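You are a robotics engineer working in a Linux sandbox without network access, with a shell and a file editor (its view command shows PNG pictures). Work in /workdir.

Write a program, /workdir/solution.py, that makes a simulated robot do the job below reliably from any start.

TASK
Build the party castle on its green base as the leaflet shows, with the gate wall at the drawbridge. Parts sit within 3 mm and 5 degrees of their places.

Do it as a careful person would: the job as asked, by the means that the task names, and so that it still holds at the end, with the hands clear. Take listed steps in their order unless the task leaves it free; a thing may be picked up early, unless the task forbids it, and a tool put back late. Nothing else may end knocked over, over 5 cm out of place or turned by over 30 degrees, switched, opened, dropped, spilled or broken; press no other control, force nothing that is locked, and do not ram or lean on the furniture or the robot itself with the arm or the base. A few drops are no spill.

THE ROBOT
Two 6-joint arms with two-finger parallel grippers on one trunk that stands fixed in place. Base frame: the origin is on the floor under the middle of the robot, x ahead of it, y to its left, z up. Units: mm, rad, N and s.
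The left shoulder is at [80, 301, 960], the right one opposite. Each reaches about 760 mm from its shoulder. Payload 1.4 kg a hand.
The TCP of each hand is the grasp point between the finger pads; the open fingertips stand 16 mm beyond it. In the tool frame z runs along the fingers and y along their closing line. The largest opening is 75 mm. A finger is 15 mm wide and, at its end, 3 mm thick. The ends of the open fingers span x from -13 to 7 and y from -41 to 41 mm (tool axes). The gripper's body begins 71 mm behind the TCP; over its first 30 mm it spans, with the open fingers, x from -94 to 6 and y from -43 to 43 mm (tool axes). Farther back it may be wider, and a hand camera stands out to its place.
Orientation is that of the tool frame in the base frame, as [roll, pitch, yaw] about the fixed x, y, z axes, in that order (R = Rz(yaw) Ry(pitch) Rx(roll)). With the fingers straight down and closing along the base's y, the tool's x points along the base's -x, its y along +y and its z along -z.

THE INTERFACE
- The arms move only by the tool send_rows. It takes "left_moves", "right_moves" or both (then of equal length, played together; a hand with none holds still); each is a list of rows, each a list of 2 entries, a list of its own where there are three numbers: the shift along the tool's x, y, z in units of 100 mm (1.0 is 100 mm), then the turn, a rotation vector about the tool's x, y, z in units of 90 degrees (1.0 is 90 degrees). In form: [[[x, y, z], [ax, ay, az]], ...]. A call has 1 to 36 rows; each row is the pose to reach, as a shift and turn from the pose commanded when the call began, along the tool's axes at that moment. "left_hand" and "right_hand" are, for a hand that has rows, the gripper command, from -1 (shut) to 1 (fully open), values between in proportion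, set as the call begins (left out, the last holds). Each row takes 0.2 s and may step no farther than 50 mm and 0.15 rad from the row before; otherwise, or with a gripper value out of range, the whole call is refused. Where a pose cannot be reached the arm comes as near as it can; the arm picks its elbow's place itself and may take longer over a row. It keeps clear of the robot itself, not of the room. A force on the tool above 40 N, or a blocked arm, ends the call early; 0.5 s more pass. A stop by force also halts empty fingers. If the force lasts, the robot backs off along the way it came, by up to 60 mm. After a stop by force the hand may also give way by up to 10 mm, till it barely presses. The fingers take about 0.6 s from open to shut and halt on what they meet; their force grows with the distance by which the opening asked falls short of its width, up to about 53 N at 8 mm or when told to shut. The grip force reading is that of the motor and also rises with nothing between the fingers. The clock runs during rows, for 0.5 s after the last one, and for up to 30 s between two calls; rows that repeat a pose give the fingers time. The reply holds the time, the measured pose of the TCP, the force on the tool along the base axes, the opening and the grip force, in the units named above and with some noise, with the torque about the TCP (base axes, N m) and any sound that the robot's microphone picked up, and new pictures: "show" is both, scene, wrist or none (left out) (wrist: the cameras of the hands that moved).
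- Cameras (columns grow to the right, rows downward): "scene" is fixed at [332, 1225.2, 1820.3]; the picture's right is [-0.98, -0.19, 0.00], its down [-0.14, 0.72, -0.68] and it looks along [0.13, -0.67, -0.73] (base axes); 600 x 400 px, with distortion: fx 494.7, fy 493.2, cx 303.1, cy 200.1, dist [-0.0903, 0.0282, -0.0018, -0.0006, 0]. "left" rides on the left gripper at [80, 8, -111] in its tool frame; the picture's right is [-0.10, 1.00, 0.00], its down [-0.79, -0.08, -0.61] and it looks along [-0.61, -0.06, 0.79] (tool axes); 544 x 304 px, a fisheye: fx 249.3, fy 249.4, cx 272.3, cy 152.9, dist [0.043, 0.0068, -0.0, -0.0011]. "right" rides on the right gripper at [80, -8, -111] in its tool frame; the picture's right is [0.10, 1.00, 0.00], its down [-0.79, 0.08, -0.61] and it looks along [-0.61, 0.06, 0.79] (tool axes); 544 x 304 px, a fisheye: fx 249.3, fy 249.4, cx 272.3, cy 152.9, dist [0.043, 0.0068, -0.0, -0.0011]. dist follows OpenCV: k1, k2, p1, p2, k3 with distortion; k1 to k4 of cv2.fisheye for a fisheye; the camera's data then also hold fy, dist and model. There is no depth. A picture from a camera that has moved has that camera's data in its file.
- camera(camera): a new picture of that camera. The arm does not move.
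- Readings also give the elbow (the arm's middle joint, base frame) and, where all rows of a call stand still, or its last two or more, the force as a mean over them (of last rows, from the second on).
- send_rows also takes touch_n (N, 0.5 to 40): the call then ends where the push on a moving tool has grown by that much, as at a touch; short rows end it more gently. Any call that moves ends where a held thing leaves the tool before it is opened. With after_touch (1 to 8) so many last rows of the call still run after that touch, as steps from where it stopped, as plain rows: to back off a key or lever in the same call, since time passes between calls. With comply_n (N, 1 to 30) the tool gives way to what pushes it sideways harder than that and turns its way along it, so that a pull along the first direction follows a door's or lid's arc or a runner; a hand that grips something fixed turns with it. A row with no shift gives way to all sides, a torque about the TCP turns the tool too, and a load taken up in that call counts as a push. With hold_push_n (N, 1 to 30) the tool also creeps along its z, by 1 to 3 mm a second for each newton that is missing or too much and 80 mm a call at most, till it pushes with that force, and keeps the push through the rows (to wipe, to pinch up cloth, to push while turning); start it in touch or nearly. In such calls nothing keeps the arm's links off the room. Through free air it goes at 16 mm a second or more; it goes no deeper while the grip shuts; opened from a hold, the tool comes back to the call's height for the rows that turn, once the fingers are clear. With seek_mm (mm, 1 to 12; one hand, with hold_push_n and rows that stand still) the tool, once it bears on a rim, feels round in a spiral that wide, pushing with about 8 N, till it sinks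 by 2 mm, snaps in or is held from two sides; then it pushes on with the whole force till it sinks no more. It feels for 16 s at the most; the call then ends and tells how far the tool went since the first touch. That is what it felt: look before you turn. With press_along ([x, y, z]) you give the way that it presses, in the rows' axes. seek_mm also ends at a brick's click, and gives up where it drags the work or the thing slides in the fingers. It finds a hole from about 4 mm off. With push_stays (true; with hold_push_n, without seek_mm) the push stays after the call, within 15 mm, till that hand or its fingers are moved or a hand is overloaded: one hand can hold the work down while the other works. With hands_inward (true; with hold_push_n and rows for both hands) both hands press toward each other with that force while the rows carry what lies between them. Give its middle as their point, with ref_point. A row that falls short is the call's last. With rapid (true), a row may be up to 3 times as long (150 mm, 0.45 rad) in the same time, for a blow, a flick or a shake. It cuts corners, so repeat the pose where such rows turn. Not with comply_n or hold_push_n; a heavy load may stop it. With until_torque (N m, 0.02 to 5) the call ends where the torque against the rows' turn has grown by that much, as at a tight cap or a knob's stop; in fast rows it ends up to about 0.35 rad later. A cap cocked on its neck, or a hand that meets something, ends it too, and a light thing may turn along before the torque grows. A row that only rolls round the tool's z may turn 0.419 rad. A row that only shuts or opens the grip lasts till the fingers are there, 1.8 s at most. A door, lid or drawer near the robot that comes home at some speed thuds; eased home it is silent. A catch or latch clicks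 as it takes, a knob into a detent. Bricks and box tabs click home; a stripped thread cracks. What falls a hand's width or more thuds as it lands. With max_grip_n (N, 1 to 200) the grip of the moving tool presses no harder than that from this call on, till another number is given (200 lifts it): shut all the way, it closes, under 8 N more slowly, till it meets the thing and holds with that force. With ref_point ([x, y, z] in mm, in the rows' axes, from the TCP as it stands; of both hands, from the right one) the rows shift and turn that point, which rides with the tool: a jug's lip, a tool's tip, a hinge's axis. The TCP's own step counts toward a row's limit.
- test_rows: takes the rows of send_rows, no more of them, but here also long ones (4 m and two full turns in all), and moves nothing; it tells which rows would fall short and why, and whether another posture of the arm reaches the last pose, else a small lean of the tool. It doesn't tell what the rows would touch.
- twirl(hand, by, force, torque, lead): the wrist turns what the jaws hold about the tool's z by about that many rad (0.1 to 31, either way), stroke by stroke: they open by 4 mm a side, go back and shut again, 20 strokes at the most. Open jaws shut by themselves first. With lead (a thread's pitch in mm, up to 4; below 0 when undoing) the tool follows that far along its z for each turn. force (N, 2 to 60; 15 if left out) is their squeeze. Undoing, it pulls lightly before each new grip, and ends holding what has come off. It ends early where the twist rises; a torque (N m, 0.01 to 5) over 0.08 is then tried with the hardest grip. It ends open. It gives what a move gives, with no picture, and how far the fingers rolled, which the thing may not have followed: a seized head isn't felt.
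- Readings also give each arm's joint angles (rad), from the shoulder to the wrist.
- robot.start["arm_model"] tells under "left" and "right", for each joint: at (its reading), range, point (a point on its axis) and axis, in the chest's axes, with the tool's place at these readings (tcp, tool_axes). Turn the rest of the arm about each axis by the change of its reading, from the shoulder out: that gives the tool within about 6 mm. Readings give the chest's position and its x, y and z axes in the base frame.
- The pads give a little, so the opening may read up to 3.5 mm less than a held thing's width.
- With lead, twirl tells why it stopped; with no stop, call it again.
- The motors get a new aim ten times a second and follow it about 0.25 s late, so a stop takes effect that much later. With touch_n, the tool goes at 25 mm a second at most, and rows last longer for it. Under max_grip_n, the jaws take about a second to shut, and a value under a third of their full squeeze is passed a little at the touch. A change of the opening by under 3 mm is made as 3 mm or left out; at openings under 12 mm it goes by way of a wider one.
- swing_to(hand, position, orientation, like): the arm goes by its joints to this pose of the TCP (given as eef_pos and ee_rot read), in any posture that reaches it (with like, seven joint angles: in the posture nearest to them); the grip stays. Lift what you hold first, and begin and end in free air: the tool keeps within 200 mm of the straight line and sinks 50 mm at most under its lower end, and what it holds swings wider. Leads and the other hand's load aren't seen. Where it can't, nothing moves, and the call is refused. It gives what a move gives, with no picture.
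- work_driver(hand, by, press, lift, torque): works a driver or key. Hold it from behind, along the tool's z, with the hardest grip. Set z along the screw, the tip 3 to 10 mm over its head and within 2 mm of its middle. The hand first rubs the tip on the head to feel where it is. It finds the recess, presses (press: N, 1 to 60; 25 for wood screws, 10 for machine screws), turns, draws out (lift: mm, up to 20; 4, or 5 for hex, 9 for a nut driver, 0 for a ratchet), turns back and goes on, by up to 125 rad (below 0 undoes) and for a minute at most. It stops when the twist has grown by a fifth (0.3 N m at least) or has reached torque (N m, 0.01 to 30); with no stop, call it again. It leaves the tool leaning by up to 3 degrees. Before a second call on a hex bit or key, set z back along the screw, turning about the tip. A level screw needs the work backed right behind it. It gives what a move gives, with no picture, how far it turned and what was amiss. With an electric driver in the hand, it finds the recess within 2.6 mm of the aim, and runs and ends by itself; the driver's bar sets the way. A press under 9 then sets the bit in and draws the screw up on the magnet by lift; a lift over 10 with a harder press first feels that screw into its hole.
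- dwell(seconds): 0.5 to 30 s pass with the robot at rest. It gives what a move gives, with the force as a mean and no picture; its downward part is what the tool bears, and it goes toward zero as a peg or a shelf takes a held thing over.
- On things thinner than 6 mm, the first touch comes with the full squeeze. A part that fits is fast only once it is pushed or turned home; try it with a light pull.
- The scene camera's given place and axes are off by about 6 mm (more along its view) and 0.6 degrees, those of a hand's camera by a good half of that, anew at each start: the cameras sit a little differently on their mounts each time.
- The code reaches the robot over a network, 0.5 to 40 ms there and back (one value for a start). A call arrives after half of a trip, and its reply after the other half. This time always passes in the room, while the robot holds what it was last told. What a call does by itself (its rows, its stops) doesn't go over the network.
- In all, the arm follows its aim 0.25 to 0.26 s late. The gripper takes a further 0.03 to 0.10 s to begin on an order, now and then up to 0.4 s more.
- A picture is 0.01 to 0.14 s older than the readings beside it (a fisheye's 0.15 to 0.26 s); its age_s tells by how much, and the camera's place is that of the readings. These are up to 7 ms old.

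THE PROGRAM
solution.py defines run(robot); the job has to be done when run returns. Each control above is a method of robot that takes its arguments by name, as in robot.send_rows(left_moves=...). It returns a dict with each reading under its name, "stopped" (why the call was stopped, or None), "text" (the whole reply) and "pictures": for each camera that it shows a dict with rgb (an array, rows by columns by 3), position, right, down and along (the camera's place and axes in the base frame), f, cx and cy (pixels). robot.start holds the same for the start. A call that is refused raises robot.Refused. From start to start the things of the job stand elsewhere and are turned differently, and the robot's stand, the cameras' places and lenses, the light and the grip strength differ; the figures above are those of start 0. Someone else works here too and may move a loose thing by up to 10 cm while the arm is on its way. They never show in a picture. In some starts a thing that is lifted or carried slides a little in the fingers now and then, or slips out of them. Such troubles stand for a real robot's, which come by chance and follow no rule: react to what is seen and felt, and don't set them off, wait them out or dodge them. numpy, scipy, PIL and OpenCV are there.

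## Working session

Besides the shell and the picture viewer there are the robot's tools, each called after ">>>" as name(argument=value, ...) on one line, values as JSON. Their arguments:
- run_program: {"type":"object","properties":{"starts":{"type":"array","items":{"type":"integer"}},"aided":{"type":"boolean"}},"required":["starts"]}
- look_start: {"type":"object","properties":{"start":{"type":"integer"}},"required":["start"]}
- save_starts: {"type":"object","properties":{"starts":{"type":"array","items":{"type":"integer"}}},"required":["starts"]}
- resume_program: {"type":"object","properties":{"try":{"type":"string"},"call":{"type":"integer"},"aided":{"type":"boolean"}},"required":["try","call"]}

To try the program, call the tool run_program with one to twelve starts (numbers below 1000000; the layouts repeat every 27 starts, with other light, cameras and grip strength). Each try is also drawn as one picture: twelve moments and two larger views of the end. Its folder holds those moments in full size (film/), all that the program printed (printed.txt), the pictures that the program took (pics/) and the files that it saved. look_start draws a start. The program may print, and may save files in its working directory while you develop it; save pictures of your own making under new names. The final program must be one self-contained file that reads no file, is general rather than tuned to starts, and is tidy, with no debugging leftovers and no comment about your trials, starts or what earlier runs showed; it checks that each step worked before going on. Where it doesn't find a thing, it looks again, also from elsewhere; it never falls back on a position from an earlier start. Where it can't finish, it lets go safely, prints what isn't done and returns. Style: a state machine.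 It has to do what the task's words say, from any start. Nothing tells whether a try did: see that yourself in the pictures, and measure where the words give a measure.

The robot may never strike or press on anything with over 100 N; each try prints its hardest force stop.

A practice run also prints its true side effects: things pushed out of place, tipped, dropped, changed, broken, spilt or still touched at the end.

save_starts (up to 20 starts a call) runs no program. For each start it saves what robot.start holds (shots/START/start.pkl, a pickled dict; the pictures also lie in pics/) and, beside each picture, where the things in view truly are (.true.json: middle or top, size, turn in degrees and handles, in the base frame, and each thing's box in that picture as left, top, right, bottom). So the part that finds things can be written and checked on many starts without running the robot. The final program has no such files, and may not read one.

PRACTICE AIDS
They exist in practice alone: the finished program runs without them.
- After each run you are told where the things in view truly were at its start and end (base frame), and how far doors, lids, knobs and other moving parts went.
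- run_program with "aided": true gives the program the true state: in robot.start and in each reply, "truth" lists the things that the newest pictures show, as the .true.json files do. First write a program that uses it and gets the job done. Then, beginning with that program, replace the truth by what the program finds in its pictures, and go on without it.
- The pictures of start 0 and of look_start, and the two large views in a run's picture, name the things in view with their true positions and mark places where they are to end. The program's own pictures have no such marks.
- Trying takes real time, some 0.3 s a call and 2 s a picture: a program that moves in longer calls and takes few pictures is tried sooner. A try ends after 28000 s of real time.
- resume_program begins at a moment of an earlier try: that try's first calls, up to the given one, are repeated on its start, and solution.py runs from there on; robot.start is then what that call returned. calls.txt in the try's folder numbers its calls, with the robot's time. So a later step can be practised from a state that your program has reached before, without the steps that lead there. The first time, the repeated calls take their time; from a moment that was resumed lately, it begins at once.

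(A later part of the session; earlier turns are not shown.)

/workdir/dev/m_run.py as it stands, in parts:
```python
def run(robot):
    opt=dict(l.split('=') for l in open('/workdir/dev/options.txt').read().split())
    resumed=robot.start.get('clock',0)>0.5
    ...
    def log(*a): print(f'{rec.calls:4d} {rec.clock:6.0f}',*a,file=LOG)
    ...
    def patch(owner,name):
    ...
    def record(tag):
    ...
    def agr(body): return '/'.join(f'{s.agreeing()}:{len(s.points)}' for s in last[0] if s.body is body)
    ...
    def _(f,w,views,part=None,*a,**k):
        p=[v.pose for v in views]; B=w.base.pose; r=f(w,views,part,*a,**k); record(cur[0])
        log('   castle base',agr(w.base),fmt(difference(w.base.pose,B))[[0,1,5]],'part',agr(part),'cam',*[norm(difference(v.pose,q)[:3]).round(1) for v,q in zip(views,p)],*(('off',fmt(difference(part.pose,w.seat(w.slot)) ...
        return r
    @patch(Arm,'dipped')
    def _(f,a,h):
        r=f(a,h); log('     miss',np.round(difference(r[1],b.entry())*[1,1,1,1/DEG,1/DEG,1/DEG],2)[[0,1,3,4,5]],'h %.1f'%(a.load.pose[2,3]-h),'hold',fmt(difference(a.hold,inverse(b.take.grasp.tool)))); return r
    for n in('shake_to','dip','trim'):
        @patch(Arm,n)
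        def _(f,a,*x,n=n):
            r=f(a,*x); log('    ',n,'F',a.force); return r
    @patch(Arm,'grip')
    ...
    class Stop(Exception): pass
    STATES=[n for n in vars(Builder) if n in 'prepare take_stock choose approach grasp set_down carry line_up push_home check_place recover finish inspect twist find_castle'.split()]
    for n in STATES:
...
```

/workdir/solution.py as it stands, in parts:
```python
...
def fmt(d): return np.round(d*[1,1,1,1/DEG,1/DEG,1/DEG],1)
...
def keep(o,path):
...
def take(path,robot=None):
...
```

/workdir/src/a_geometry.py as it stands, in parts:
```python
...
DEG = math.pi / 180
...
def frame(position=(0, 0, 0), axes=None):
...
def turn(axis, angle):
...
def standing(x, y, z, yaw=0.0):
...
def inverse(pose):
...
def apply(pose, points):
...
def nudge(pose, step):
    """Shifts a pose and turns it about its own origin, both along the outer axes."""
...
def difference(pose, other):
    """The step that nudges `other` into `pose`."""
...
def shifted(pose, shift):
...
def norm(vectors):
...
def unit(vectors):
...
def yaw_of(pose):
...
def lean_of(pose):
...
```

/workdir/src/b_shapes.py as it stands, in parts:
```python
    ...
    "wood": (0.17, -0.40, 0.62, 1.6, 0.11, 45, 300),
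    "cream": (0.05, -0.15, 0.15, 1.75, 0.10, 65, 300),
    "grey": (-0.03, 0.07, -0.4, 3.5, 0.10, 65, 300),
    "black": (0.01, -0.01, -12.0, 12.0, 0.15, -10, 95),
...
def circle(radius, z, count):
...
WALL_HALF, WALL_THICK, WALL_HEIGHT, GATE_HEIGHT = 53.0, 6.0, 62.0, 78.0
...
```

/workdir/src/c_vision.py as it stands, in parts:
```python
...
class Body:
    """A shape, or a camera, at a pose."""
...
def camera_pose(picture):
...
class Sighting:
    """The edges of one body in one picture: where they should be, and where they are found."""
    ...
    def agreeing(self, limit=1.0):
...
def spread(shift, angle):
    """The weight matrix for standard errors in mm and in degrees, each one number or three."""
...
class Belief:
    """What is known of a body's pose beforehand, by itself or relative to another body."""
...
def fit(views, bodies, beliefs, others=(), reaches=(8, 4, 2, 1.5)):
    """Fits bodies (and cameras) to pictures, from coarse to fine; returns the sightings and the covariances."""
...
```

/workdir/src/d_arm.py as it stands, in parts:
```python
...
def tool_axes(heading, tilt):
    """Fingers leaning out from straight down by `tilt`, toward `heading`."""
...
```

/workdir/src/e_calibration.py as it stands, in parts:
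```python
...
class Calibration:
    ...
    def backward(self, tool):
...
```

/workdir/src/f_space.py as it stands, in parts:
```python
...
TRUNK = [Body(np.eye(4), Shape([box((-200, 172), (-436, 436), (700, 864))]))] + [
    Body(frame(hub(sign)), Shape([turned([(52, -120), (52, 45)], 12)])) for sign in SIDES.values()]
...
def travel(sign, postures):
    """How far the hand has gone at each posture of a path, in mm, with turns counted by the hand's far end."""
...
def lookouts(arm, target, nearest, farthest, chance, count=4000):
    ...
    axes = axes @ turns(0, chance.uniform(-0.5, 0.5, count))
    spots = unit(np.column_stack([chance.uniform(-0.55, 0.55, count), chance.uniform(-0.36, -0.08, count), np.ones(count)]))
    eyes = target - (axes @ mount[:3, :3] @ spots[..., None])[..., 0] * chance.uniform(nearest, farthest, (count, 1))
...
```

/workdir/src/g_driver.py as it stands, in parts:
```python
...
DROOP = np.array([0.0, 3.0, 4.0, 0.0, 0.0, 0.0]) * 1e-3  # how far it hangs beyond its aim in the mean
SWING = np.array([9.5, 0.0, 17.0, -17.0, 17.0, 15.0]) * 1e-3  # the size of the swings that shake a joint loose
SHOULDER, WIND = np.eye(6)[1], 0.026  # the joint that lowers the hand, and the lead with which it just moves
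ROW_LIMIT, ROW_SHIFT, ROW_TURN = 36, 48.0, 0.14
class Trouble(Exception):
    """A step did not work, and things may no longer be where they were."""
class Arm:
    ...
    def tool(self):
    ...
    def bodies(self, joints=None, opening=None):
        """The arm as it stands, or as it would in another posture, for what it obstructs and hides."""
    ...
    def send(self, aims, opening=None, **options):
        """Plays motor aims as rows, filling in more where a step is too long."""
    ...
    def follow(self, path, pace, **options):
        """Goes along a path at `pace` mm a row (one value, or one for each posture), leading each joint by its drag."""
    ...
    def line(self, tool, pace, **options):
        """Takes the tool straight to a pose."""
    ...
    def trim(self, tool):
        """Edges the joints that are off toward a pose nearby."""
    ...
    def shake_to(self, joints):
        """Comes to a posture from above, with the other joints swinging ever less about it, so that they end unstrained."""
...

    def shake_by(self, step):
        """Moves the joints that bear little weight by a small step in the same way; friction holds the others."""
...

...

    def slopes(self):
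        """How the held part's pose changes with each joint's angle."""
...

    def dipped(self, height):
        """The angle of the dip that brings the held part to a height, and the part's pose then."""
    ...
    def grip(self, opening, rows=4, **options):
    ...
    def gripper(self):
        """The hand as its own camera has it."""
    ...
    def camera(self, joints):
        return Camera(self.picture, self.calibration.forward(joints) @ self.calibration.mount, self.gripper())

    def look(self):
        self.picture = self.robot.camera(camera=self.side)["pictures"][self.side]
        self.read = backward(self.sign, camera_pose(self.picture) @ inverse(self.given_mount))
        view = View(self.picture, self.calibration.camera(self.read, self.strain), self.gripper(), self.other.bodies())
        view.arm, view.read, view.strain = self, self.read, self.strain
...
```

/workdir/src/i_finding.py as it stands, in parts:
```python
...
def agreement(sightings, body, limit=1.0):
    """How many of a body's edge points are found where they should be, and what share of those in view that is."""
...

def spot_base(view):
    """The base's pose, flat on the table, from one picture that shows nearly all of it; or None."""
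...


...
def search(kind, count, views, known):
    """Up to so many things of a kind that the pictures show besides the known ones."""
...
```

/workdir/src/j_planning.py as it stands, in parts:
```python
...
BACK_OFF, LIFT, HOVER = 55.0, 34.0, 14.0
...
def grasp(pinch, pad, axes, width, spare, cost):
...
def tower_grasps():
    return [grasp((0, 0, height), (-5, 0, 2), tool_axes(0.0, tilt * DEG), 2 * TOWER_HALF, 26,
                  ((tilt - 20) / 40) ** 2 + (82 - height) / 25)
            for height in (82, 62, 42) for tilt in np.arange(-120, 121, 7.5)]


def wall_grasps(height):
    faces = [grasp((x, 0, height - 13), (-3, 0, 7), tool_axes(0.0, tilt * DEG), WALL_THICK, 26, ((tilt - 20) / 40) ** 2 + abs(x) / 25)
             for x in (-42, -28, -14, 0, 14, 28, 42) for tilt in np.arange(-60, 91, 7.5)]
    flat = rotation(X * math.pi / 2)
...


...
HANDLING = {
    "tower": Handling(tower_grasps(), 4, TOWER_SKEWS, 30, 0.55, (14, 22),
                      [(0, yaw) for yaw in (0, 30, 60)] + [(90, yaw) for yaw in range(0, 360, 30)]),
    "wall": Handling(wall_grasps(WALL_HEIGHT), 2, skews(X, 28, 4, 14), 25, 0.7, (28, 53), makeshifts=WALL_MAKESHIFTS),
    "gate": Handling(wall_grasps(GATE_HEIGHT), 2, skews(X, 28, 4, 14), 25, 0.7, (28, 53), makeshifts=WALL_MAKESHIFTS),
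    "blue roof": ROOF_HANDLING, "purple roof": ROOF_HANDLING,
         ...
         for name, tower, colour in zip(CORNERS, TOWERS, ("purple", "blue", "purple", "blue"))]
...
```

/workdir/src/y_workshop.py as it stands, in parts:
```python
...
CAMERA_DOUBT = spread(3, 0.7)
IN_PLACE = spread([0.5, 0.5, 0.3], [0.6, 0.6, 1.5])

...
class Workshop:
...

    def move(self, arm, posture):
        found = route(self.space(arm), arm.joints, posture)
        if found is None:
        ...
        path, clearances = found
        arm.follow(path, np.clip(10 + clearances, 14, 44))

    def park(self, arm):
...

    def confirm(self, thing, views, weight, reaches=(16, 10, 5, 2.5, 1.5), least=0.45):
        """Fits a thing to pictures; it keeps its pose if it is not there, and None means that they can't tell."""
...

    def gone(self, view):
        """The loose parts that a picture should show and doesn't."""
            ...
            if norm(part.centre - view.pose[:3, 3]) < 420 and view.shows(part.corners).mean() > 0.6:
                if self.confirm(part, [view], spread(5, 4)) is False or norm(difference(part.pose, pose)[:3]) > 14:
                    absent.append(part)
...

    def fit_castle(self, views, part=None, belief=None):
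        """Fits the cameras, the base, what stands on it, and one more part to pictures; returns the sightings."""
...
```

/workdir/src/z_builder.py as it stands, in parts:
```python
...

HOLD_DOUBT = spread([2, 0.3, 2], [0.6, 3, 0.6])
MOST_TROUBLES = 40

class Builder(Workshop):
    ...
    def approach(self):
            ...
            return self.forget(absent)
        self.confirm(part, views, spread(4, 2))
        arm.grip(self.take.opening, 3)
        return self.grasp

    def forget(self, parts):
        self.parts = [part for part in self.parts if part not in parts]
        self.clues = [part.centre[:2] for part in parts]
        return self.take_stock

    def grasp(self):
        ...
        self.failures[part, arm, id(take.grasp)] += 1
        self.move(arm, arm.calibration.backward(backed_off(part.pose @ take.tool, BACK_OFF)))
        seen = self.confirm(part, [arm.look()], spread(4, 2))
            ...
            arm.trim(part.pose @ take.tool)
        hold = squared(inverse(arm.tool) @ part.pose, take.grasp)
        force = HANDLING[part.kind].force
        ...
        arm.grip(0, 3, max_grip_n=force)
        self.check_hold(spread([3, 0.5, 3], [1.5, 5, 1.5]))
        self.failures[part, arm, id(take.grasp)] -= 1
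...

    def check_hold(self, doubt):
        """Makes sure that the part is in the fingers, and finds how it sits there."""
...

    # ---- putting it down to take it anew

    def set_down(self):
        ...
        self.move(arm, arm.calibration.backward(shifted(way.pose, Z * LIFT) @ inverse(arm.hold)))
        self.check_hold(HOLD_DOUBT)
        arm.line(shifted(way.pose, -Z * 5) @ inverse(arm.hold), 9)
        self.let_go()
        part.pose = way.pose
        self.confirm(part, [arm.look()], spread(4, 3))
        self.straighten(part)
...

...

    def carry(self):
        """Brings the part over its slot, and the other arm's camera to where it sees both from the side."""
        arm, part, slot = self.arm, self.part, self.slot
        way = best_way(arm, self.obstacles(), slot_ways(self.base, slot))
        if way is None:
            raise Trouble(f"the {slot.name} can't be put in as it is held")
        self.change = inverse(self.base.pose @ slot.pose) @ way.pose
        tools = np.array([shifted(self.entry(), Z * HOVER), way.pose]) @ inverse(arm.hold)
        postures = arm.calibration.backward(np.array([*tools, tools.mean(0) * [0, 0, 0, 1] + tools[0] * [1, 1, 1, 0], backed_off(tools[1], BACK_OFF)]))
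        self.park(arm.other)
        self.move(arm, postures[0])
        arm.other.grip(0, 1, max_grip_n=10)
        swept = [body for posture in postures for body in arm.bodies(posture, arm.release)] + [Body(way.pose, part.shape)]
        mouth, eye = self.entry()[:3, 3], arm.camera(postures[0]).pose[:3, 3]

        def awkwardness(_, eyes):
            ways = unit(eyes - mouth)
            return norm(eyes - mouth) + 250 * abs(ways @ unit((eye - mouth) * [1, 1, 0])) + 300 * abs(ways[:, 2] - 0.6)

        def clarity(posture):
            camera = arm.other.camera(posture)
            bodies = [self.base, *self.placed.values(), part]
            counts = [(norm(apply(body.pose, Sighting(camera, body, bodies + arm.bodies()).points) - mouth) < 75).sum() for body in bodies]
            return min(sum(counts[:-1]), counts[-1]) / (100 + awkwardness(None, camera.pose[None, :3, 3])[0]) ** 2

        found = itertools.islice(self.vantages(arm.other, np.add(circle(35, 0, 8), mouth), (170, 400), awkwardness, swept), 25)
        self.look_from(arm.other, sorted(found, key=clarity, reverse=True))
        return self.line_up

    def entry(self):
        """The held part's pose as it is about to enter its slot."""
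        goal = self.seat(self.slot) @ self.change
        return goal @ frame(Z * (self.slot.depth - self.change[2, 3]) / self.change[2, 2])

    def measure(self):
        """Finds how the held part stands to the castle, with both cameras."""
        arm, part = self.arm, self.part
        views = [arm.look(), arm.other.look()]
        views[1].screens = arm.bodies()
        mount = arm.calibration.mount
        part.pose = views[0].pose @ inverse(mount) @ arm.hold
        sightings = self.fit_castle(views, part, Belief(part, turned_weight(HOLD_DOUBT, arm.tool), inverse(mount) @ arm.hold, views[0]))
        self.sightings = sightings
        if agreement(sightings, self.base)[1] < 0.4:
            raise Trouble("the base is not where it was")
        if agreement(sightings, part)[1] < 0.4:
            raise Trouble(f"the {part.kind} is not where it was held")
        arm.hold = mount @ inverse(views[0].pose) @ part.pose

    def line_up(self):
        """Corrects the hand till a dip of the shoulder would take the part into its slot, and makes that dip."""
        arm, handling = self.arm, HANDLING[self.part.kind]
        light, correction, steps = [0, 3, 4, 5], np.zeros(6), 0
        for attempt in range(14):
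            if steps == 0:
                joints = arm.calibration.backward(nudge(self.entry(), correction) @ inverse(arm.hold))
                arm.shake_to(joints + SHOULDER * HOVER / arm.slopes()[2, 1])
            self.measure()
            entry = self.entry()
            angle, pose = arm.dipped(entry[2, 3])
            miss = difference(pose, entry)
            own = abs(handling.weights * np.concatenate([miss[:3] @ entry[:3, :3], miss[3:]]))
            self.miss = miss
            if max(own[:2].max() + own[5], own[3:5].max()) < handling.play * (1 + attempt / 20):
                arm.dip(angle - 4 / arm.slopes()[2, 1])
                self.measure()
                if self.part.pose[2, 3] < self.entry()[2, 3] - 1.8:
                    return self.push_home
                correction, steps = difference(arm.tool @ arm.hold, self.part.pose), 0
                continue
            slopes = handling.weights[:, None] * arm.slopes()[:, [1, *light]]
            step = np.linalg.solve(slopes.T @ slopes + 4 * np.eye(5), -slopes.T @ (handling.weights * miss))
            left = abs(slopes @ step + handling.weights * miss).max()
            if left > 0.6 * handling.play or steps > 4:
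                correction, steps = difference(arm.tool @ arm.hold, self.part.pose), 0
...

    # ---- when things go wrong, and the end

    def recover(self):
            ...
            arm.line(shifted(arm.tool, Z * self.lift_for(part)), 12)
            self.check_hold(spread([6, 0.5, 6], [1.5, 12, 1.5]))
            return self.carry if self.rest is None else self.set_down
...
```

```bash
cd /workdir && cat > dev/ed.py <<'E'
# ed.py: helper for exact replacements
def sub(path,*pairs):
    p='/workdir/'+path; s=open(p).read()
    for a,b in zip(pairs[::2],pairs[1::2]):
        assert s.count(a)==1,(path,s.count(a),a[:70]); s=s.replace(a,b)
    open(p,'w').write(s)
def between(path,a,b,new):
    p='/workdir/'+path; s=open(p).read(); assert s.count(a)==1,(s.count(a),a); i=s.index(a); j=s.index(b,i+len(a)) if b else len(s)
    open(p,'w').write(s[:i]+new+s[j:])
E
python3 - <<'E'
exec(open('/workdir/dev/ed.py').read())
sub('src/b_shapes.py','"grey": (-0.03, 0.07, -0.4, 3.5, 0.10, 65, 300)','"grey": (-0.03, 0.07, -0.4, 3.5, 0.10, 48, 300)','"cream": (0.05, -0.15, 0.15, 1.75, 0.10, 65, 300)','"cream": (0.05, -0.15, 0.15, 1.75, 0.10, 55, 300)')
sub('src/f_space.py','chance.uniform(-0.36, -0.08, count)','chance.uniform(-0.45, -0.1, count)')
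sub('src/g_driver.py',"""        self.read = backward(self.sign, camera_pose(self.picture) @ inverse(self.given_mount))
""","",
"@ self.calibration.mount, self.gripper())","@ self.calibration.mount, self.gripper(), TRUNK)",
"self.gripper(), self.other.bodies())","self.gripper(), TRUNK + self.other.bodies())",
"SHOULDER, WIND =","SCATTER = np.array([1.8, 0.0, 3.5, 2.0, 1.3, 1.4]) * 1e-3  # how far from its aim a shaken joint comes to rest\nSHOULDER, WIND =")
between('src/g_driver.py','    def shake_by(self','    def slopes(','''    def shake(self, centre, chosen):
        """Shakes only the chosen joints to new aims; friction holds the others."""
        centre = np.where(chosen, centre, self.aim)
        self.send([centre + SWING * chosen * size * (-1) ** (k + 1) for k, size in enumerate(np.linspace(1.9, 0.6, 16))]
                  + [centre] * 2)

    def dip(self, angle):
        """Lowers the hand by the shoulder alone, and presses a little if it doesn't get there."""
        goal, start = self.read[1] + angle, self.aim + SHOULDER * (self.read - DROOP - self.aim)
        self.send([start + SHOULDER * (WIND + angle * share) for share in (0.25, 0.5, 0.75, 1, 1)])
        for _ in range(3):
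            if goal - self.read[1] > 0.0025:
                self.send([self.aim + SHOULDER * min(goal - self.read[1], 0.008)] * 2)

''')
sub('src/j_planning.py','''((tilt - 20) / 40) ** 2 + (82 - height) / 25)
            for height in (82, 62, 42)''','''((tilt - 20) / 40) ** 2 + abs(72 - height) / 25)
            for height in (84, 72, 56, 42)''',
'''    faces = [grasp((x, 0, height - 13), (-3, 0, 7), tool_axes(0.0, tilt * DEG), WALL_THICK, 26, ((tilt - 20) / 40) ** 2 + abs(x) / 25)
             for x in (-42, -28, -14, 0, 14, 28, 42) for tilt in np.arange(-60, 91, 7.5)]''',
'''    faces = [grasp((x, 0, height - depth), (-3, 0, 7), tool_axes(0.0, tilt * DEG), WALL_THICK, 26,
                   ((tilt - 20) / 40) ** 2 + abs(x) / 25 + (26 - depth) / 16)
             for depth in (13, 26) for x in (-42, -28, -14, 0, 14, 28, 42) for tilt in np.arange(-60, 91, 7.5)]''')
sub('src/y_workshop.py','''    def move(self, arm, posture):
        found''','''    def move(self, arm, posture, short=0.0):
        """Takes an arm to a posture, or to so many mm before it."""
        found''','''        arm.follow(path, np.clip(10 + clearances, 14, 44))
''','''        gone = travel(arm.sign, path)
        kept = gone <= gone[-1] - short
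        if kept.sum() > 1:
            arm.follow(path[kept], np.clip(10 + clearances[kept], 14, 44))
''')
between('src/y_workshop.py','    def confirm(self','    def gone(','''    def confirm(self, thing, views, belief, reaches=(16, 10, 5, 2.5, 1.5)):
        """Fits a thing to pictures, as the last of them has it. It keeps its pose if it is not there, or (None) if
        they can't tell."""
        before, earlier = thing.pose, [copy.copy(view) for view in views[:-1]]
        beliefs = [belief] + [Belief(view, spread(1.5, 0.3)) for view in earlier]
        sightings = fit(earlier + views[-1:], [thing], beliefs, self.things() + self.fixtures, reaches)[0]
        verdict = shown(sightings[-1:], [thing])
        if not verdict:
            thing.pose = before
        return verdict

    def find_slide(self, arm, views):
        """Puts the held part where it fits the pictures best, of the poses that it may have slid to."""
        part, closing = arm.load, arm.tool[:3, 1]
        start, pads, fits = part.pose, frame(apply(part.pose @ inverse(arm.hold), (0, 0, 6))), []
        for angle in (0, -10, 10, -20, 20):
            for distance in (0, 7, 14, 21, 28):
                part.pose = shifted(pads @ turn(closing, angle * DEG) @ inverse(pads) @ start, distance * (closing * closing[2] - Z))
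                sightings = fit(views, [part], [Belief(part, turned_weight(SLIDE_DOUBT, arm.tool))], self.things(), (8, 4, 2, 1.5))[0]
                count, share = agreement(sightings, part)
                fits.append((count * share if not fits else 0.88 * count * share - 4, share, part.pose))
            _, share, part.pose = max(fits, key=lambda entry: entry[0])
            if share > 0.6:
                break

''')
sub('src/y_workshop.py',"self.confirm(part, [view], spread(5, 4)) is False","self.confirm(part, [view], Belief(part, spread(5, 4))) is False",
"IN_PLACE =","HOLD_DOUBT, SLIDE_DOUBT = spread([1.5, 0.3, 1.5], [0.6, 2.5, 0.6]), spread([3, 0.5, 3], [1.2, 5, 1.2])\nIN_PLACE =")
between('src/y_workshop.py','    def fit_castle(',None,'''    def castle_beliefs(self, views):
        """What is known of the cameras, the base and the parts on it before they are fitted to pictures."""
        base = self.base
        beliefs = [Belief(view, CAMERA_DOUBT) for view in views] + [Belief(base, spread([2, 2, 0.05], [0.05, 0.05, 0.7]))]
        for slot, part in self.placed.items():
            yaw = yaw_of(inverse(base.pose) @ part.pose if slot in ROOFS + FLAGS else slot.pose)
            beliefs.append(Belief(part, IN_PLACE, standing(*slot.pose[:3, 3], yaw), base))
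        return beliefs

    def fit_castle(self, views, part=None, belief=None):
        """Fits the cameras and the castle to pictures, and then a part too if its belief is given; returns the sightings."""
        built, beliefs = [self.base, *self.placed.values()], self.castle_beliefs(views)
        others = [*self.things(), *self.fixtures, *([part] if part else [])]
        if belief:
            return fit(views, built + [part], beliefs + [belief], others, (6, 3, 2, 1.5))[0]
        return fit(views, built, beliefs, others, (16, 8, 4, 2))[0]
''')
sub('src/i_finding.py','def spot_base(view):','''def shown(sightings, bodies):
    """Whether bodies are found where they should be; None if too little of them is in view to tell."""
    own = [sighting for sighting in sightings if sighting.body in bodies]
    count, total = sum(sighting.agreeing() for sighting in own), sum(len(sighting.points) for sighting in own)
    return True if count >= max(22, 0.42 * total) else False if count < 0.3 * total - 14 else None


def spot_base(view):''')
sub('src/z_builder.py','HOLD_DOUBT = spread([2, 0.3, 2], [0.6, 3, 0.6])\n','',
"""        self.confirm(part, views, spread(4, 2))
        arm.grip""","""        self.views = views
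        arm.grip""","""        self.clues = [part.centre[:2] for part in parts]
""","""        self.views, self.clues = [], [part.centre[:2] for part in parts]
""","self.confirm(part, [arm.look()], spread(4, 3))","self.confirm(part, [arm.look()], Belief(part, spread(4, 3)))",
"""        self.check_hold(HOLD_DOUBT)
""","""        self.check_hold()
""","        self.check_hold(spread([3, 0.5, 3], [1.5, 5, 1.5]))","        self.check_hold()","self.check_hold(spread([6, 0.5, 6], [1.5, 12, 1.5]))","self.check_hold()")
between('src/z_builder.py','''        self.move(arm, arm.calibration.backward(backed_off(part.pose @ take.tool, BACK_OFF)))''','        hold = squared','''        level = abs(part.pose[2, :3]).max() > 0.9999 and part.kind != "flag"
        belief = Belief(part, spread(5, [0.7, 0.7, 4] if level else 4))
        if self.views:
            self.confirm(part, self.views, belief)
        self.move(arm, arm.calibration.backward(backed_off(part.pose @ take.tool, BACK_OFF)))
        for distance, pace in ((20, 16), (0, 9)):
            self.views.append(arm.look())
            if self.confirm(part, self.views, belief, (10, 5, 2.5, 1.5)) is False:
                return self.forget([part])
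            arm.line(backed_off(part.pose @ take.tool, distance), pace)
        self.confirm(part, self.views + [arm.look()], belief, (6, 3, 1.5))
        if norm(difference(arm.tool, part.pose @ take.tool)[:3]) > 2.0:
            arm.trim(part.pose @ take.tool)
        self.views = []
''')
between('src/z_builder.py','    def check_hold(self','    # ---- putting it down','''    def check_hold(self):
        """Makes sure that the part is in the fingers, and finds how it sits there."""
        arm, part = self.arm, self.part
        if not -3.6 < arm.opening - self.take.grasp.width < 2.5:
            raise Trouble(f"the {part.kind} is not held as it should be")
        part.pose = arm.tool @ arm.hold
        self.find_slide(arm, [arm.look()])
        arm.hold = inverse(arm.tool) @ part.pose

''')
between('src/z_builder.py','    def carry(self):','    def entry(self)','''    def carry(self):
        """Brings the part over its slot, with a look at how it is held before the last of the way."""
        arm, slot = self.arm, self.slot
        self.park(arm.other)
        for short in (70, 0):
            way = best_way(arm, self.obstacles(), slot_ways(self.base, slot))
            if way is None:
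                raise Trouble(f"the {slot.name} can't be put in as it is held")
            self.change = inverse(self.base.pose @ slot.pose) @ way.pose
            self.move(arm, arm.calibration.backward(shifted(self.entry(), Z * HOVER) @ inverse(arm.hold)), short)
            if short:
                self.check_hold()
        return self.post_observer

    def post_observer(self):
        """Brings the other arm's camera to where it sees the part and its slot from the side."""
        arm, part, slot = self.arm, self.part, self.slot
        goal = self.seat(slot) @ self.change
        tools = np.array([shifted(goal, Z * rise) for rise in (0, slot.depth / 2, slot.depth + 2 * HOVER)]) @ inverse(arm.hold)
        postures = arm.calibration.backward(np.array([*tools, backed_off(tools[0], BACK_OFF)]))
        swept = [body for posture in postures[~np.isnan(postures).any(1)] for body in arm.bodies(posture, arm.release)]
        mouth, hand = self.entry()[:3, 3], arm.bodies()
        facing = unit((arm.camera(arm.joints).pose[:3, 3] - mouth) * [1, 1, 0])
        marks = [self.placed[support] for support in slot.supports] or [self.base]

        def awkwardness(_, eyes):
            ways = unit(eyes - mouth)
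            return norm(eyes - mouth) + 200 * abs(ways @ facing) + 300 * abs(ways[..., 2] - 0.55)

        def clarity(posture):
            camera = arm.other.camera(posture)
            counts = [(norm(apply(body.pose, Sighting(camera, body, self.things() + hand + [part]).points) - mouth) < 95).sum()
                      for body in [part, *marks]]
            return 1 / np.mean(1 / (np.array(counts) + 1.0)) / (100 + awkwardness(posture, camera.pose[:3, 3])) ** 2

        arm.other.grip(0, 1, max_grip_n=10)
        found = self.vantages(arm.other, np.add(circle(50, 0, 8), mouth), (170, 400), awkwardness, swept + [Body(goal, part.shape)])
        self.look_from(arm.other, sorted(itertools.islice(found, 40), key=clarity, reverse=True))
        return self.line_up

''')
between('src/z_builder.py','    def measure(self):','    # ---- when things go wrong','''    def measure(self):
        """Finds how the held part stands to the castle, with both cameras."""
        arm, part, mount = self.arm, self.part, self.arm.calibration.mount
        if arm.opening < self.take.grasp.width - 3.6:
            raise Trouble(f"the {part.kind} has slipped out")
        views = [arm.look(), arm.other.look()]
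        part.pose = arm.tool @ arm.hold
        if shown(self.fit_castle(views, part), [self.base, *self.placed.values()]) is False:
            raise Trouble("the castle is not where it was")
        part.pose = views[0].pose @ inverse(mount) @ arm.hold
        self.find_slide(arm, views)
        belief = Belief(part, turned_weight(HOLD_DOUBT, arm.tool), inverse(views[0].pose) @ part.pose, views[0])
        if shown(self.fit_castle(views, part, belief), [part]):
            arm.hold = mount @ inverse(views[0].pose) @ part.pose
        else:
            part.pose = views[0].pose @ inverse(mount) @ arm.hold

    def line_up(self):
        """Corrects the hand till a dip of the shoulder would take the part into its slot, and makes that dip."""
        arm, part, handling = self.arm, self.part, HANDLING[self.part.kind]
        error, chosen, strains = np.zeros(6), None, []
        for attempt in range(22):
            if chosen is None:
                joints = arm.calibration.backward(nudge(self.entry(), error) @ inverse(arm.hold))
                arm.shake_to(joints + SHOULDER * HOVER / arm.slopes()[2, 1])
                strains.append(arm.aim - arm.read)
            self.measure()
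            entry, error = self.entry(), difference(arm.tool @ arm.hold, part.pose)
            angle, pose = arm.dipped(entry[2, 3])
            miss = handling.weights * difference(pose, entry)
            if max(abs(miss[:3] @ entry[:3, :2]).max() + abs(miss[5]), *abs(miss[3:5])) < handling.play * (1 + attempt / 30):
                arm.dip(angle - 4 / arm.slopes()[2, 1])
                self.measure()
                if part.pose[2, 3] < self.entry()[2, 3] - 1.8:
                    return self.push_home
                chosen = None
                continue
            chosen, step = finest_step(handling.weights[:, None] * arm.slopes(), miss, handling.play)
            if chosen is not None:
                arm.shake(arm.read + step + np.nansum(strains, 0) / (0.5 + np.isfinite(strains).sum(0)), chosen)
                strains.append(np.where(chosen, arm.aim - arm.read, np.nan))
        raise Trouble(f"the {self.slot.name} doesn't go in")

    def push_home(self):
        arm, part, slot = self.arm, self.part, self.slot
        for beyond, near in ((3, 1.5), (3, 2.5), (6, 3.5)):
            goal = self.seat(slot) @ self.change @ frame(-Z * beyond)
            arm.line(nudge(arm.tool, difference(goal @ inverse(arm.hold), part.pose @ inverse(arm.hold))), 10)
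            self.measure()
            if part.pose[2, 3] < (self.seat(slot) @ self.change)[2, 3] + near:
                self.let_go()
                return self.check_place
        raise Trouble(f"the {slot.name} sticks")

    def check_place(self):
        """Looks at the part with the hand drawn back; it counts as placed only if it is seen to be home."""
        arm, part, slot = self.arm, self.part, self.slot
        views = [arm.look(), arm.other.look()]
        seat = self.seat(slot)
        part.pose = nearest_like(seat @ standing(0, 0, 0, yaw_of(self.change)), part.kind, seat)
        self.fit_castle(views, part)
        if shown(self.fit_castle(views, part, Belief(part, spread(2, 3))), [part]) is False:
            return self.forget([part])
        if norm(difference(part.pose, self.base.pose @ slot.pose)[:3]) < 2.5 and lean_of(part.pose) < 4.5 * DEG:
            self.placed[slot] = part
            return self.choose
        raise Trouble(f"the {slot.name} is not home")

''')
open('src/g_driver.py','a').write('''

def finest_step(slopes, miss, play):
    """Which of the light joints to shake, and by how much, so that the least is left of a miss when the shoulder has dipped.
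    Each joint that is shaken adds its scatter. None if they can't make up for the miss."""
    plans = []
    for swing, pitch, roll, twist in list(itertools.product((False, True), repeat=4))[1:]:
        chosen = np.array([swing, False, False, pitch, roll, twist])
        used = slopes * (chosen + SHOULDER)
        step = np.linalg.solve(used.T @ used + 4 * np.eye(6), -used.T @ miss)
        left = used @ step + miss
        plans.append((left @ left + ((used * SCATTER) ** 2).sum(), abs(left).max(), chosen, step * chosen))
    usable = [plan for plan in plans if plan[1] < 0.75 * play and abs(plan[3]).max() < 0.04]
    return min(usable, key=lambda plan: plan[0])[2:] if usable else (None, None)
''')
sub('dev/m_run.py',"""        p=[v.pose for v in views]; B=w.base.pose; r=f(w,views,part,*a,**k); record(cur[0])
""","""        if not a: w.p0=[v.pose for v in views],w.base.pose; r=f(w,views,part); record(cur[0]); return r
        p,B=w.p0; r=f(w,views,part,*a,**k); record(cur[0])
""","for n in('shake_to','dip','trim'):","for n in('shake_to','dip','trim','shake'):","r=f(a,*x); log('    ',n,'F',a.force); return r","r=f(a,*x); log('    ',n,*((np.flatnonzero(x[1])+1,) if n=='shake' else ('F',a.force))); return r",
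"inspect twist","post_observer inspect twist",
"    @patch(Arm,'dipped')","""    @patch(Workshop,'find_slide')
    def _(f,w,a,views):
        p=a.load.pose; f(w,a,views); d=difference(a.load.pose,p)
        if len(views)==1 or norm(d[:3])>3:
            last[0]=[Sighting(v,a.load,w.things()) for v in views]; [s.search(1.5) for s in last[0]]; record('slide')
            log('   SLID' if norm(d[:3])>5 else '   hold',fmt(d),agr(a.load),a.opening)
    @patch(Arm,'send')
    def _(f,a,aims,*x,**k):
        a0=a.aim
        try: return f(a,aims,*x,**k)
        except Trouble as e:
            if 'reach' in str(e): keep((a.sign,a0,np.array(aims),a.other.read,str(e)),f'reach_{rec.calls}.pkl')
            raise
    @patch(Arm,'dipped')""")
E
cat > dev/sm.sh <<'E'
#!/bin/sh
# sm.sh RUN : summary of the logs
for d in /workdir/runs/$1*; do echo "$(basename $d) $(tail -1 $d/log.txt) shakes $(grep -c ' shake' $d/log.txt) dips $(grep -c ' dip ' $d/log.txt)"; grep -E "TROUBLE|SLID|GONE|Error|PRINT [NT][oh]" $d/log.txt | grep -v "castle is built" | sed 's/  */ /g' | cut -c1-${2:-150} | head -${3:-8}; done
E
chmod +x dev/sm.sh; sed -i "s/__import__('builtins').print(len(b.placed),'placed;',.*/__import__('builtins').print(len(b.placed),'placed')/" dev/m_run.py; dev/build.sh dev/m_run.py
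```

```text
(no output)
```

>>> run_program(starts=[13,16,23,3,2,24])

```text
start 13: the program ran to its end; ended at 942 s after 615 calls; force stops 0; side effects: none; picture: runs/026_start13/film.png
truly, at the start (base frame, mm): castle base middle [372.0, 20.0, 739.0], turned -169.0 degrees; castle tower middle [493.0, 575.0, 785.0], turned -7.0 degrees; castle wall middle [408.0, -252.0, 770.0], turned -88.0 degrees; tower roof middle [576.0, 344.0, 757.0], turned 178.0 degrees; castle flag middle [288.0, 208.0, 769.0], turned -89.0 degrees; castle tower middle [454.0, 300.0, 794.0], turned -156.0 degrees; castle wall middle [284.0, -256.0, 770.0], turned -88.0 degrees; tower roof middle [221.0, -247.0, 763.0], turned -24.0 degrees; castle flag middle [350.0, 209.0, 769.0], turned -89.0 degrees; castle tower middle [516.0, 427.0, 794.0], turned -148.0 degrees; castle wall middle [470.0, -249.0, 770.0], turned -88.0 degrees; tower roof middle [430.0, -419.0, 766.0], turned -175.0 degrees; castle flag middle [412.0, 210.0, 769.0], turned -89.0 degrees; castle tower middle [368.0, 574.0, 785.0], turned -5.0 degrees; gate wall middle [346.0, -254.0, 778.0], turned -88.0 degrees; tower roof middle [251.0, 316.0, 766.0], turned 113.0 degrees
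truly, at the end (base frame, mm): castle base middle [372.0, 20.0, 739.0], turned -169.0 degrees; castle tower middle [455.0, -41.0, 795.0], turned -80.0 degrees; castle wall middle [385.0, -54.0, 779.0], turned 11.0 degrees; tower roof middle [291.0, 70.0, 867.0], turned 88.0 degrees; castle flag middle [288.0, 208.0, 769.0], turned -89.0 degrees; castle tower middle [428.0, 97.0, 795.0], turned -169.0 degrees; castle wall middle [442.0, 28.0, 779.0], turned -79.0 degrees; tower roof middle [317.0, -66.0, 867.0], turned -119.0 degrees; castle tower middle [291.0, 70.0, 795.0], turned -169.0 degrees; castle wall middle [304.0, 2.0, 779.0], turned -79.0 degrees; tower roof middle [428.0, 97.0, 867.0], turned -52.0 degrees; castle flag middle [412.0, 210.0, 769.0], turned -89.0 degrees; castle tower middle [317.0, -67.0, 795.0], turned -79.0 degrees; gate wall middle [360.0, 83.0, 787.0], turned -169.0 degrees; tower roof middle [251.0, 316.0, 766.0], turned 113.0 degrees; wall board middle [379.0, -308.0, 741.0], turned -88.0 degrees
11 placed

start 16: the program ran to its end; ended at 978 s after 607 calls; force stops 0; side effects: castle roof2 is still touched; picture: runs/026_start16/film.png
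truly, at the start (base frame, mm): castle base middle [361.0, -2.0, 739.0], turned 74.0 degrees; castle tower middle [381.0, 535.0, 785.0], turned 135.0 degrees; castle wall middle [420.0, -267.0, 770.0], turned -92.0 degrees; tower roof middle [573.0, 378.0, 757.0], turned -111.0 degrees; castle flag middle [287.0, 213.0, 769.0], turned -90.0 degrees; castle tower middle [434.0, 323.0, 794.0], turned 70.0 degrees; castle wall middle [296.0, -262.0, 770.0], turned -92.0 degrees; tower roof middle [323.0, -398.0, 766.0], turned -92.0 degrees; castle flag middle [349.0, 213.0, 769.0], turned -90.0 degrees; castle tower middle [505.0, 526.0, 785.0], turned -180.0 degrees; castle wall middle [482.0, -270.0, 770.0], turned -92.0 degrees; tower roof middle [454.0, -440.0, 766.0], turned -97.0 degrees; castle flag middle [411.0, 213.0, 769.0], turned -90.0 degrees; castle tower middle [386.0, 402.0, 794.0], turned -95.0 degrees; gate wall middle [358.0, -264.0, 778.0], turned -92.0 degrees; tower roof middle [245.0, 383.0, 766.0], turned -78.0 degrees
truly, at the end (base frame, mm): castle base middle [361.0, -2.0, 739.0], turned 74.0 degrees; castle tower middle [269.0, -48.0, 795.0], turned 74.0 degrees; castle wall middle [288.0, 20.0, 779.0], turned -106.0 degrees; tower roof middle [442.0, 47.0, 867.0], turned 177.0 degrees; castle flag middle [287.0, 213.0, 769.0], turned -90.0 degrees; castle tower middle [404.0, -87.0, 795.0], turned -106.0 degrees; castle wall middle [376.0, 66.0, 779.0], turned 164.0 degrees; tower roof middle [404.0, -88.0, 867.0], turned 58.0 degrees; castle flag middle [349.0, 213.0, 769.0], turned -90.0 degrees; castle tower middle [308.0, 86.0, 795.0], turned 74.0 degrees; castle wall middle [337.0, -69.0, 779.0], turned 164.0 degrees; tower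 roof middle [305.0, 82.0, 897.0], turned 47.0 degrees; castle flag middle [411.0, 213.0, 769.0], turned -90.0 degrees; castle tower middle [443.0, 47.0, 795.0], turned 164.0 degrees; gate wall middle [423.0, -21.0, 787.0], turned -106.0 degrees; tower roof middle [245.0, 383.0, 766.0], turned -78.0 degrees
10 placed

start 23: the program ran to its end; ended at 1364 s after 932 calls; force stops 0; side effects: none; picture: runs/026_start23/film.png
truly, at the start (base frame, mm): castle base middle [427.0, 34.0, 739.0], turned -67.0 degrees; castle tower middle [414.0, 454.0, 794.0], turned -34.0 degrees; castle wall middle [461.0, -205.0, 770.0], turned -90.0 degrees; tower roof middle [482.0, 598.0, 757.0], turned 142.0 degrees; castle flag middle [337.0, 263.0, 769.0], turned -90.0 degrees; castle tower middle [471.0, 342.0, 794.0], turned -30.0 degrees; castle wall middle [337.0, -205.0, 770.0], turned -90.0 degrees; tower roof middle [347.0, -325.0, 766.0], turned -52.0 degrees; castle flag middle [399.0, 263.0, 769.0], turned -90.0 degrees; castle tower middle [566.0, 384.0, 794.0], turned 52.0 degrees; castle wall middle [523.0, -205.0, 770.0], turned -90.0 degrees; tower roof middle [632.0, -382.0, 757.0], turned 60.0 degrees; castle flag middle [461.0, 263.0, 769.0], turned -90.0 degrees; castle tower middle [370.0, 590.0, 785.0], turned -4.0 degrees; gate wall middle [399.0, -205.0, 778.0], turned -90.0 degrees; tower roof middle [348.0, 335.0, 766.0], turned -118.0 degrees
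truly, at the end (base frame, mm): castle base middle [427.0, 34.0, 739.0], turned -67.0 degrees; castle tower middle [340.0, 72.0, 795.0], turned -156.0 degrees; castle wall middle [459.0, -28.0, 779.0], turned -157.0 degrees; tower roof middle [395.0, -56.0, 867.0], turned 92.0 degrees; castle flag middle [346.0, 57.0, 904.0], turned -66.0 degrees; castle tower middle [395.0, -56.0, 795.0], turned -67.0 degrees; castle wall middle [496.0, 64.0, 779.0], turned -67.0 degrees; tower roof middle [339.0, 73.0, 867.0], turned -91.0 degrees; castle flag middle [475.0, 112.0, 904.0], turned -64.0 degrees; castle tower middle [468.0, 128.0, 795.0], turned 23.0 degrees; castle wall middle [404.0, 101.0, 779.0], turned -157.0 degrees; tower roof middle [523.0, -1.0, 867.0], turned 154.0 degrees; castle flag middle [402.0, -71.0, 905.0], turned -66.0 degrees; castle tower middle [523.0, -1.0, 795.0], turned -67.0 degrees; gate wall middle [367.0, 9.0, 787.0], turned -67.0 degrees; tower roof middle [468.0, 127.0, 867.0], turned -115.0 degrees
16 placed

start 3: the program ran to its end; ended at 1295 s after 876 calls; force stops 0; side effects: none; picture: runs/026_start3/film.png
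truly, at the start (base frame, mm): castle base middle [426.0, 105.0, 739.0], turned -8.0 degrees; castle tower middle [458.0, 508.0, 794.0], turned 86.0 degrees; castle wall middle [459.0, -173.0, 770.0], turned -93.0 degrees; tower roof middle [335.0, 500.0, 766.0], turned -90.0 degrees; castle flag middle [337.0, 313.0, 769.0], turned -90.0 degrees; castle tower middle [483.0, 413.0, 794.0], turned -44.0 degrees; castle wall middle [336.0, -168.0, 770.0], turned -93.0 degrees; tower roof middle [337.0, -278.0, 766.0], turned 167.0 degrees; castle flag middle [399.0, 313.0, 769.0], turned -90.0 degrees; castle tower middle [569.0, 500.0, 794.0], turned -76.0 degrees; castle wall middle [521.0, -176.0, 770.0], turned -93.0 degrees; tower roof middle [434.0, -336.0, 766.0], turned -11.0 degrees; castle flag middle [461.0, 313.0, 769.0], turned -90.0 degrees; castle tower middle [369.0, 650.0, 785.0], turned 77.0 degrees; gate wall middle [398.0, -171.0, 778.0], turned -93.0 degrees; tower roof middle [274.0, 338.0, 763.0], turned 165.0 degrees
truly, at the end (base frame, mm): castle base middle [426.0, 105.0, 739.0], turned -8.0 degrees; castle tower middle [348.0, 50.0, 795.0], turned 83.0 degrees; castle wall middle [357.0, 119.0, 779.0], turned -97.0 degrees; tower roof middle [486.0, 32.0, 867.0], turned 177.0 degrees; castle flag middle [383.0, 187.0, 904.0], turned -4.0 degrees; castle tower middle [487.0, 31.0, 795.0], turned -7.0 degrees; castle wall middle [435.0, 179.0, 779.0], turned -8.0 degrees; tower roof middle [504.0, 170.0, 867.0], turned -158.0 degrees; castle flag middle [503.0, 30.0, 904.0], turned -7.0 degrees; castle tower middle [505.0, 170.0, 795.0], turned -97.0 degrees; castle wall middle [495.0, 100.0, 779.0], turned -97.0 degrees; tower roof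 middle [348.0, 50.0, 867.0], turned -25.0 degrees; castle flag middle [364.0, 47.0, 904.0], turned -8.0 degrees; castle tower middle [366.0, 188.0, 795.0], turned 83.0 degrees; gate wall middle [417.0, 41.0, 787.0], turned 172.0 degrees; tower roof middle [366.0, 188.0, 867.0], turned -89.0 degrees
12 placed

start 2: the program ran to its end; ended at 1309 s after 834 calls; force stops 0; side effects: none; picture: runs/026_start2/film.png
truly, at the start (base frame, mm): castle base middle [379.0, 66.0, 739.0], turned -167.0 degrees; castle tower middle [398.0, 470.0, 794.0], turned 98.0 degrees; castle wall middle [412.0, -201.0, 770.0], turned -87.0 degrees; tower roof middle [260.0, 456.0, 766.0], turned 92.0 degrees; castle flag middle [287.0, 263.0, 769.0], turned -90.0 degrees; castle tower middle [447.0, 370.0, 794.0], turned -128.0 degrees; castle wall middle [288.0, -208.0, 770.0], turned -87.0 degrees; tower roof middle [224.0, -200.0, 763.0], turned 97.0 degrees; castle flag middle [349.0, 263.0, 769.0], turned -90.0 degrees; castle tower middle [568.0, 514.0, 785.0], turned 75.0 degrees; castle wall middle [474.0, -198.0, 770.0], turned -87.0 degrees; tower roof middle [329.0, -354.0, 766.0], turned 102.0 degrees; castle flag middle [411.0, 263.0, 769.0], turned -90.0 degrees; castle tower middle [326.0, 553.0, 785.0], turned -63.0 degrees; gate wall middle [350.0, -205.0, 778.0], turned -87.0 degrees; tower roof middle [226.0, 262.0, 763.0], turned -55.0 degrees
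truly, at the end (base frame, mm): castle base middle [379.0, 66.0, 739.0], turned -167.0 degrees; castle tower middle [495.0, 161.0, 763.0], turned -167.0 degrees; castle wall middle [312.0, 45.0, 779.0], turned -77.0 degrees; tower roof middle [388.0, 94.0, 766.0], turned 22.0 degrees; castle flag middle [285.0, 266.0, 768.0], turned -90.0 degrees; castle tower middle [328.0, -23.0, 795.0], turned -168.0 degrees; castle wall middle [420.0, -49.0, 746.0], turned -167.0 degrees; tower roof middle [442.0, 146.0, 812.0], turned -108.0 degrees; castle flag middle [349.0, 265.0, 768.0], turned -91.0 degrees; castle tower middle [296.0, 113.0, 795.0], turned 13.0 degrees; castle wall middle [478.0, 84.0, 771.0], turned 105.0 degrees; tower roof middle [327.0, -23.0, 867.0], turned 87.0 degrees; castle flag middle [410.0, 265.0, 768.0], turned -91.0 degrees; castle tower middle [528.0, 24.0, 763.0], turned 13.0 degrees; gate wall middle [363.0, 130.0, 787.0], turned -165.0 degrees; tower roof middle [297.0, 114.0, 867.0], turned 147.0 degrees
10 placed

start 24: the program ran to its end; ended at 546 s after 344 calls; force stops 0; side effects: castle wall0 is still touched; picture: runs/026_start24/film.png
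truly, at the start (base frame, mm): castle base middle [419.0, 110.0, 739.0], turned -10.0 degrees; castle tower middle [442.0, 526.0, 794.0], turned 47.0 degrees; castle wall middle [461.0, -155.0, 770.0], turned -90.0 degrees; tower roof middle [394.0, 615.0, 757.0], turned -38.0 degrees; castle flag middle [337.0, 313.0, 769.0], turned -90.0 degrees; castle tower middle [430.0, 387.0, 794.0], turned -139.0 degrees; castle wall middle [337.0, -155.0, 770.0], turned -90.0 degrees; tower roof middle [370.0, -290.0, 766.0], turned -90.0 degrees; castle flag middle [399.0, 313.0, 769.0], turned -90.0 degrees; castle tower middle [527.0, 538.0, 794.0], turned 43.0 degrees; castle wall middle [523.0, -155.0, 770.0], turned -90.0 degrees; tower roof middle [451.0, -378.0, 757.0], turned -34.0 degrees; castle flag middle [461.0, 313.0, 769.0], turned -90.0 degrees; castle tower middle [657.0, 355.0, 785.0], turned 173.0 degrees; gate wall middle [399.0, -155.0, 778.0], turned -90.0 degrees; tower roof middle [272.0, 441.0, 763.0], turned -144.0 degrees
truly, at the end (base frame, mm): castle base middle [419.0, 110.0, 739.0], turned -10.0 degrees; castle tower middle [476.0, 34.0, 795.0], turned -10.0 degrees; castle wall middle [350.0, 126.0, 890.0], turned -99.0 degrees; tower roof middle [394.0, 615.0, 757.0], turned -38.0 degrees; castle flag middle [337.0, 313.0, 769.0], turned -90.0 degrees; castle tower middle [338.0, 58.0, 795.0], turned -100.0 degrees; castle wall middle [430.0, 184.0, 779.0], turned -9.0 degrees; tower roof middle [370.0, -290.0, 766.0], turned -90.0 degrees; castle flag middle [399.0, 313.0, 769.0], turned -90.0 degrees; castle tower middle [500.0, 171.0, 795.0], turned -10.0 degrees; castle wall middle [523.0, -155.0, 770.0], turned -90.0 degrees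; tower roof middle [451.0, -378.0, 757.0], turned -34.0 degrees; castle flag middle [461.0, 313.0, 769.0], turned -90.0 degrees; castle tower middle [362.0, 196.0, 795.0], turned 170.0 degrees; gate wall middle [399.0, -155.0, 778.0], turned -90.0 degrees; tower roof middle [272.0, 441.0, 763.0], turned -144.0 degrees
5 placed
```

```bash
cd /workdir; dev/sm.sh 026
```

```text
026_start13  615    942 END placed 11 troubles -inf cpu 106 shakes 40 dips 13
 198 352 TROUBLE right hand out of reach, approached as far as the arm can: row 12 (row 12: the arm would meet the other arm; short by 14.0 mm and 0.1
 407 655 SLID [-0.1 1.3 -5.6 1.9 0.4 0.1] 52:83/128:131 5.6
 573 887 SLID [ 1. 3.1 -17.5 6. 2.1 0.7] 27:45 52.8
 589 910 SLID [ 0.5 -0.4 6.6 -1.4 -0.6 -0. ] 19:43/14:83 52.8
 592 914 SLID [ 0.1 -1. 7. -2.4 -2.1 -0.2] 17:44/63:80 52.8
 611 932 PRINT No way found to bring a part to: back left roof
 611 932 PRINT Not done: back left roof, front left flag, front right flag, back right flag, back left flag
026_start16  607    978 END placed 10 troubles 6 cpu 113 shakes 28 dips 12
 375 629 TROUBLE the back wall is not home
 411 680 TROUBLE the back wall is not home
 454 753 GONE [('gate', array([ 354., -262., 779.]))]
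 601 973 TROUBLE left hand out of reach, approached as far as the arm can: row 5 (row 5: the arm would meet the other arm; short by 5.0 mm and 0.017 r
 603 975 TROUBLE right hand out of reach, approached as far as the arm can: row 1 (row 1: the arm would meet the other arm; short by 15.0 mm and 0.017
 605 976 TROUBLE right hand out of reach, approached as far as the arm can: row 1 (row 1: the arm would meet the other arm; short by 19.0 mm and 0.017
 607 978 TROUBLE right hand out of reach, approached as far as the arm can: row 1 (row 1: the arm would meet the other arm; short by 18.0 mm and 0.017
026_start2  834   1309 END placed 10 troubles -inf cpu 136 shakes 43 dips 13
 244 416 SLID [-0.1 0.9 -5.1 0.1 0.5 0.1] 215:225 43.7
 312 516 TROUBLE the back wall is not home
 327 545 SLID [ -2.1 -1.5 -11.7 -5.7 -1.1 2.3] 74:107 5.4
 336 558 SLID [-0.5 4.8 9.3 9.2 2.4 -0.6] 66:106/55:131 5.4
 368 607 GONE [('wall', array([ 286., -212., 770.]))]
 434 710 SLID [ -2.7 -0.9 -19.3 -2.8 -0.8 2.6] 63:108 5.4
 617 983 TROUBLE stopped in row 6 (left hand): the held thing left the tool; the commanded pose is now the measured one
 660 1051 SLID [-0.7 -0.9 -5.5 -0.9 -0.8 0. ] 14:46/29:74 52.4
026_start23  932   1364 END placed 16 troubles -inf cpu 133 shakes 59 dips 18
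 450 694 SLID [-0.6 2.9 -9.5 -0.8 -0. 0.6] 31:73 5.3
 502 771 SLID [-0.5 1.5 -5.4 -1.9 -1.2 -0.4] 70:79/99:120 5.3
 775 1161 SLID [ 2. -4.7 -8.2 5.1 1.9 -1.1] 38:48/82:90 3.9
 821 1222 SLID [ 1.5 -3.6 -6.6 6. 1.8 -1.5] 32:46/78:91 3.9
 864 1278 SLID [ 1.1 -3.1 -4.7 6.5 2. -0.4] 40:44/80:87 3.9
 880 1295 TROUBLE the back left flag is not home
026_start24  344    546 END placed 5 troubles 6 cpu 58 shakes 15 dips 5
 203 342 SLID [-4.3 -3.5 -5.4 -0.5 0.8 0.3] 216:233 43.8
 344 546 TROUBLE left hand out of reach, approached as far as the arm can: row 5 (row 5: the arm would meet the other arm; short by 14.0 mm and 0.07 r
 344 546 TROUBLE a straight move is out of reach
 344 546 TROUBLE a straight move is out of reach
 344 546 TROUBLE a straight move is out of reach
 344 546 TROUBLE a straight move is out of reach
 344 546 TROUBLE a straight move is out of reach
026_start3  876   1295 END placed 12 troubles 6 cpu 133 shakes 60 dips 18
 457 712 TROUBLE right hand out of reach, approached as far as the arm can: row 1 (row 1: the arm would meet the other arm; short by 6.0 mm and 0.0 ra
 676 1025 SLID [ 5.9 -1. -2.4 0.2 1.3 0.2] 41:50/82:99 4.0
 698 1052 TROUBLE the back right flag is not home
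 722 1091 SLID [ 3.7 -0.9 -7.1 1.1 4.4 0.2] 40:48/81:93 4.0
 738 1109 TROUBLE the front left flag is not home
 788 1178 TROUBLE the back left flag is not home
 816 1215 SLID [ 4. -0.6 -5.3 1. 6.4 0.4] 43:52/63:82 4.0
 836 1238 TROUBLE the front right flag is not home
```

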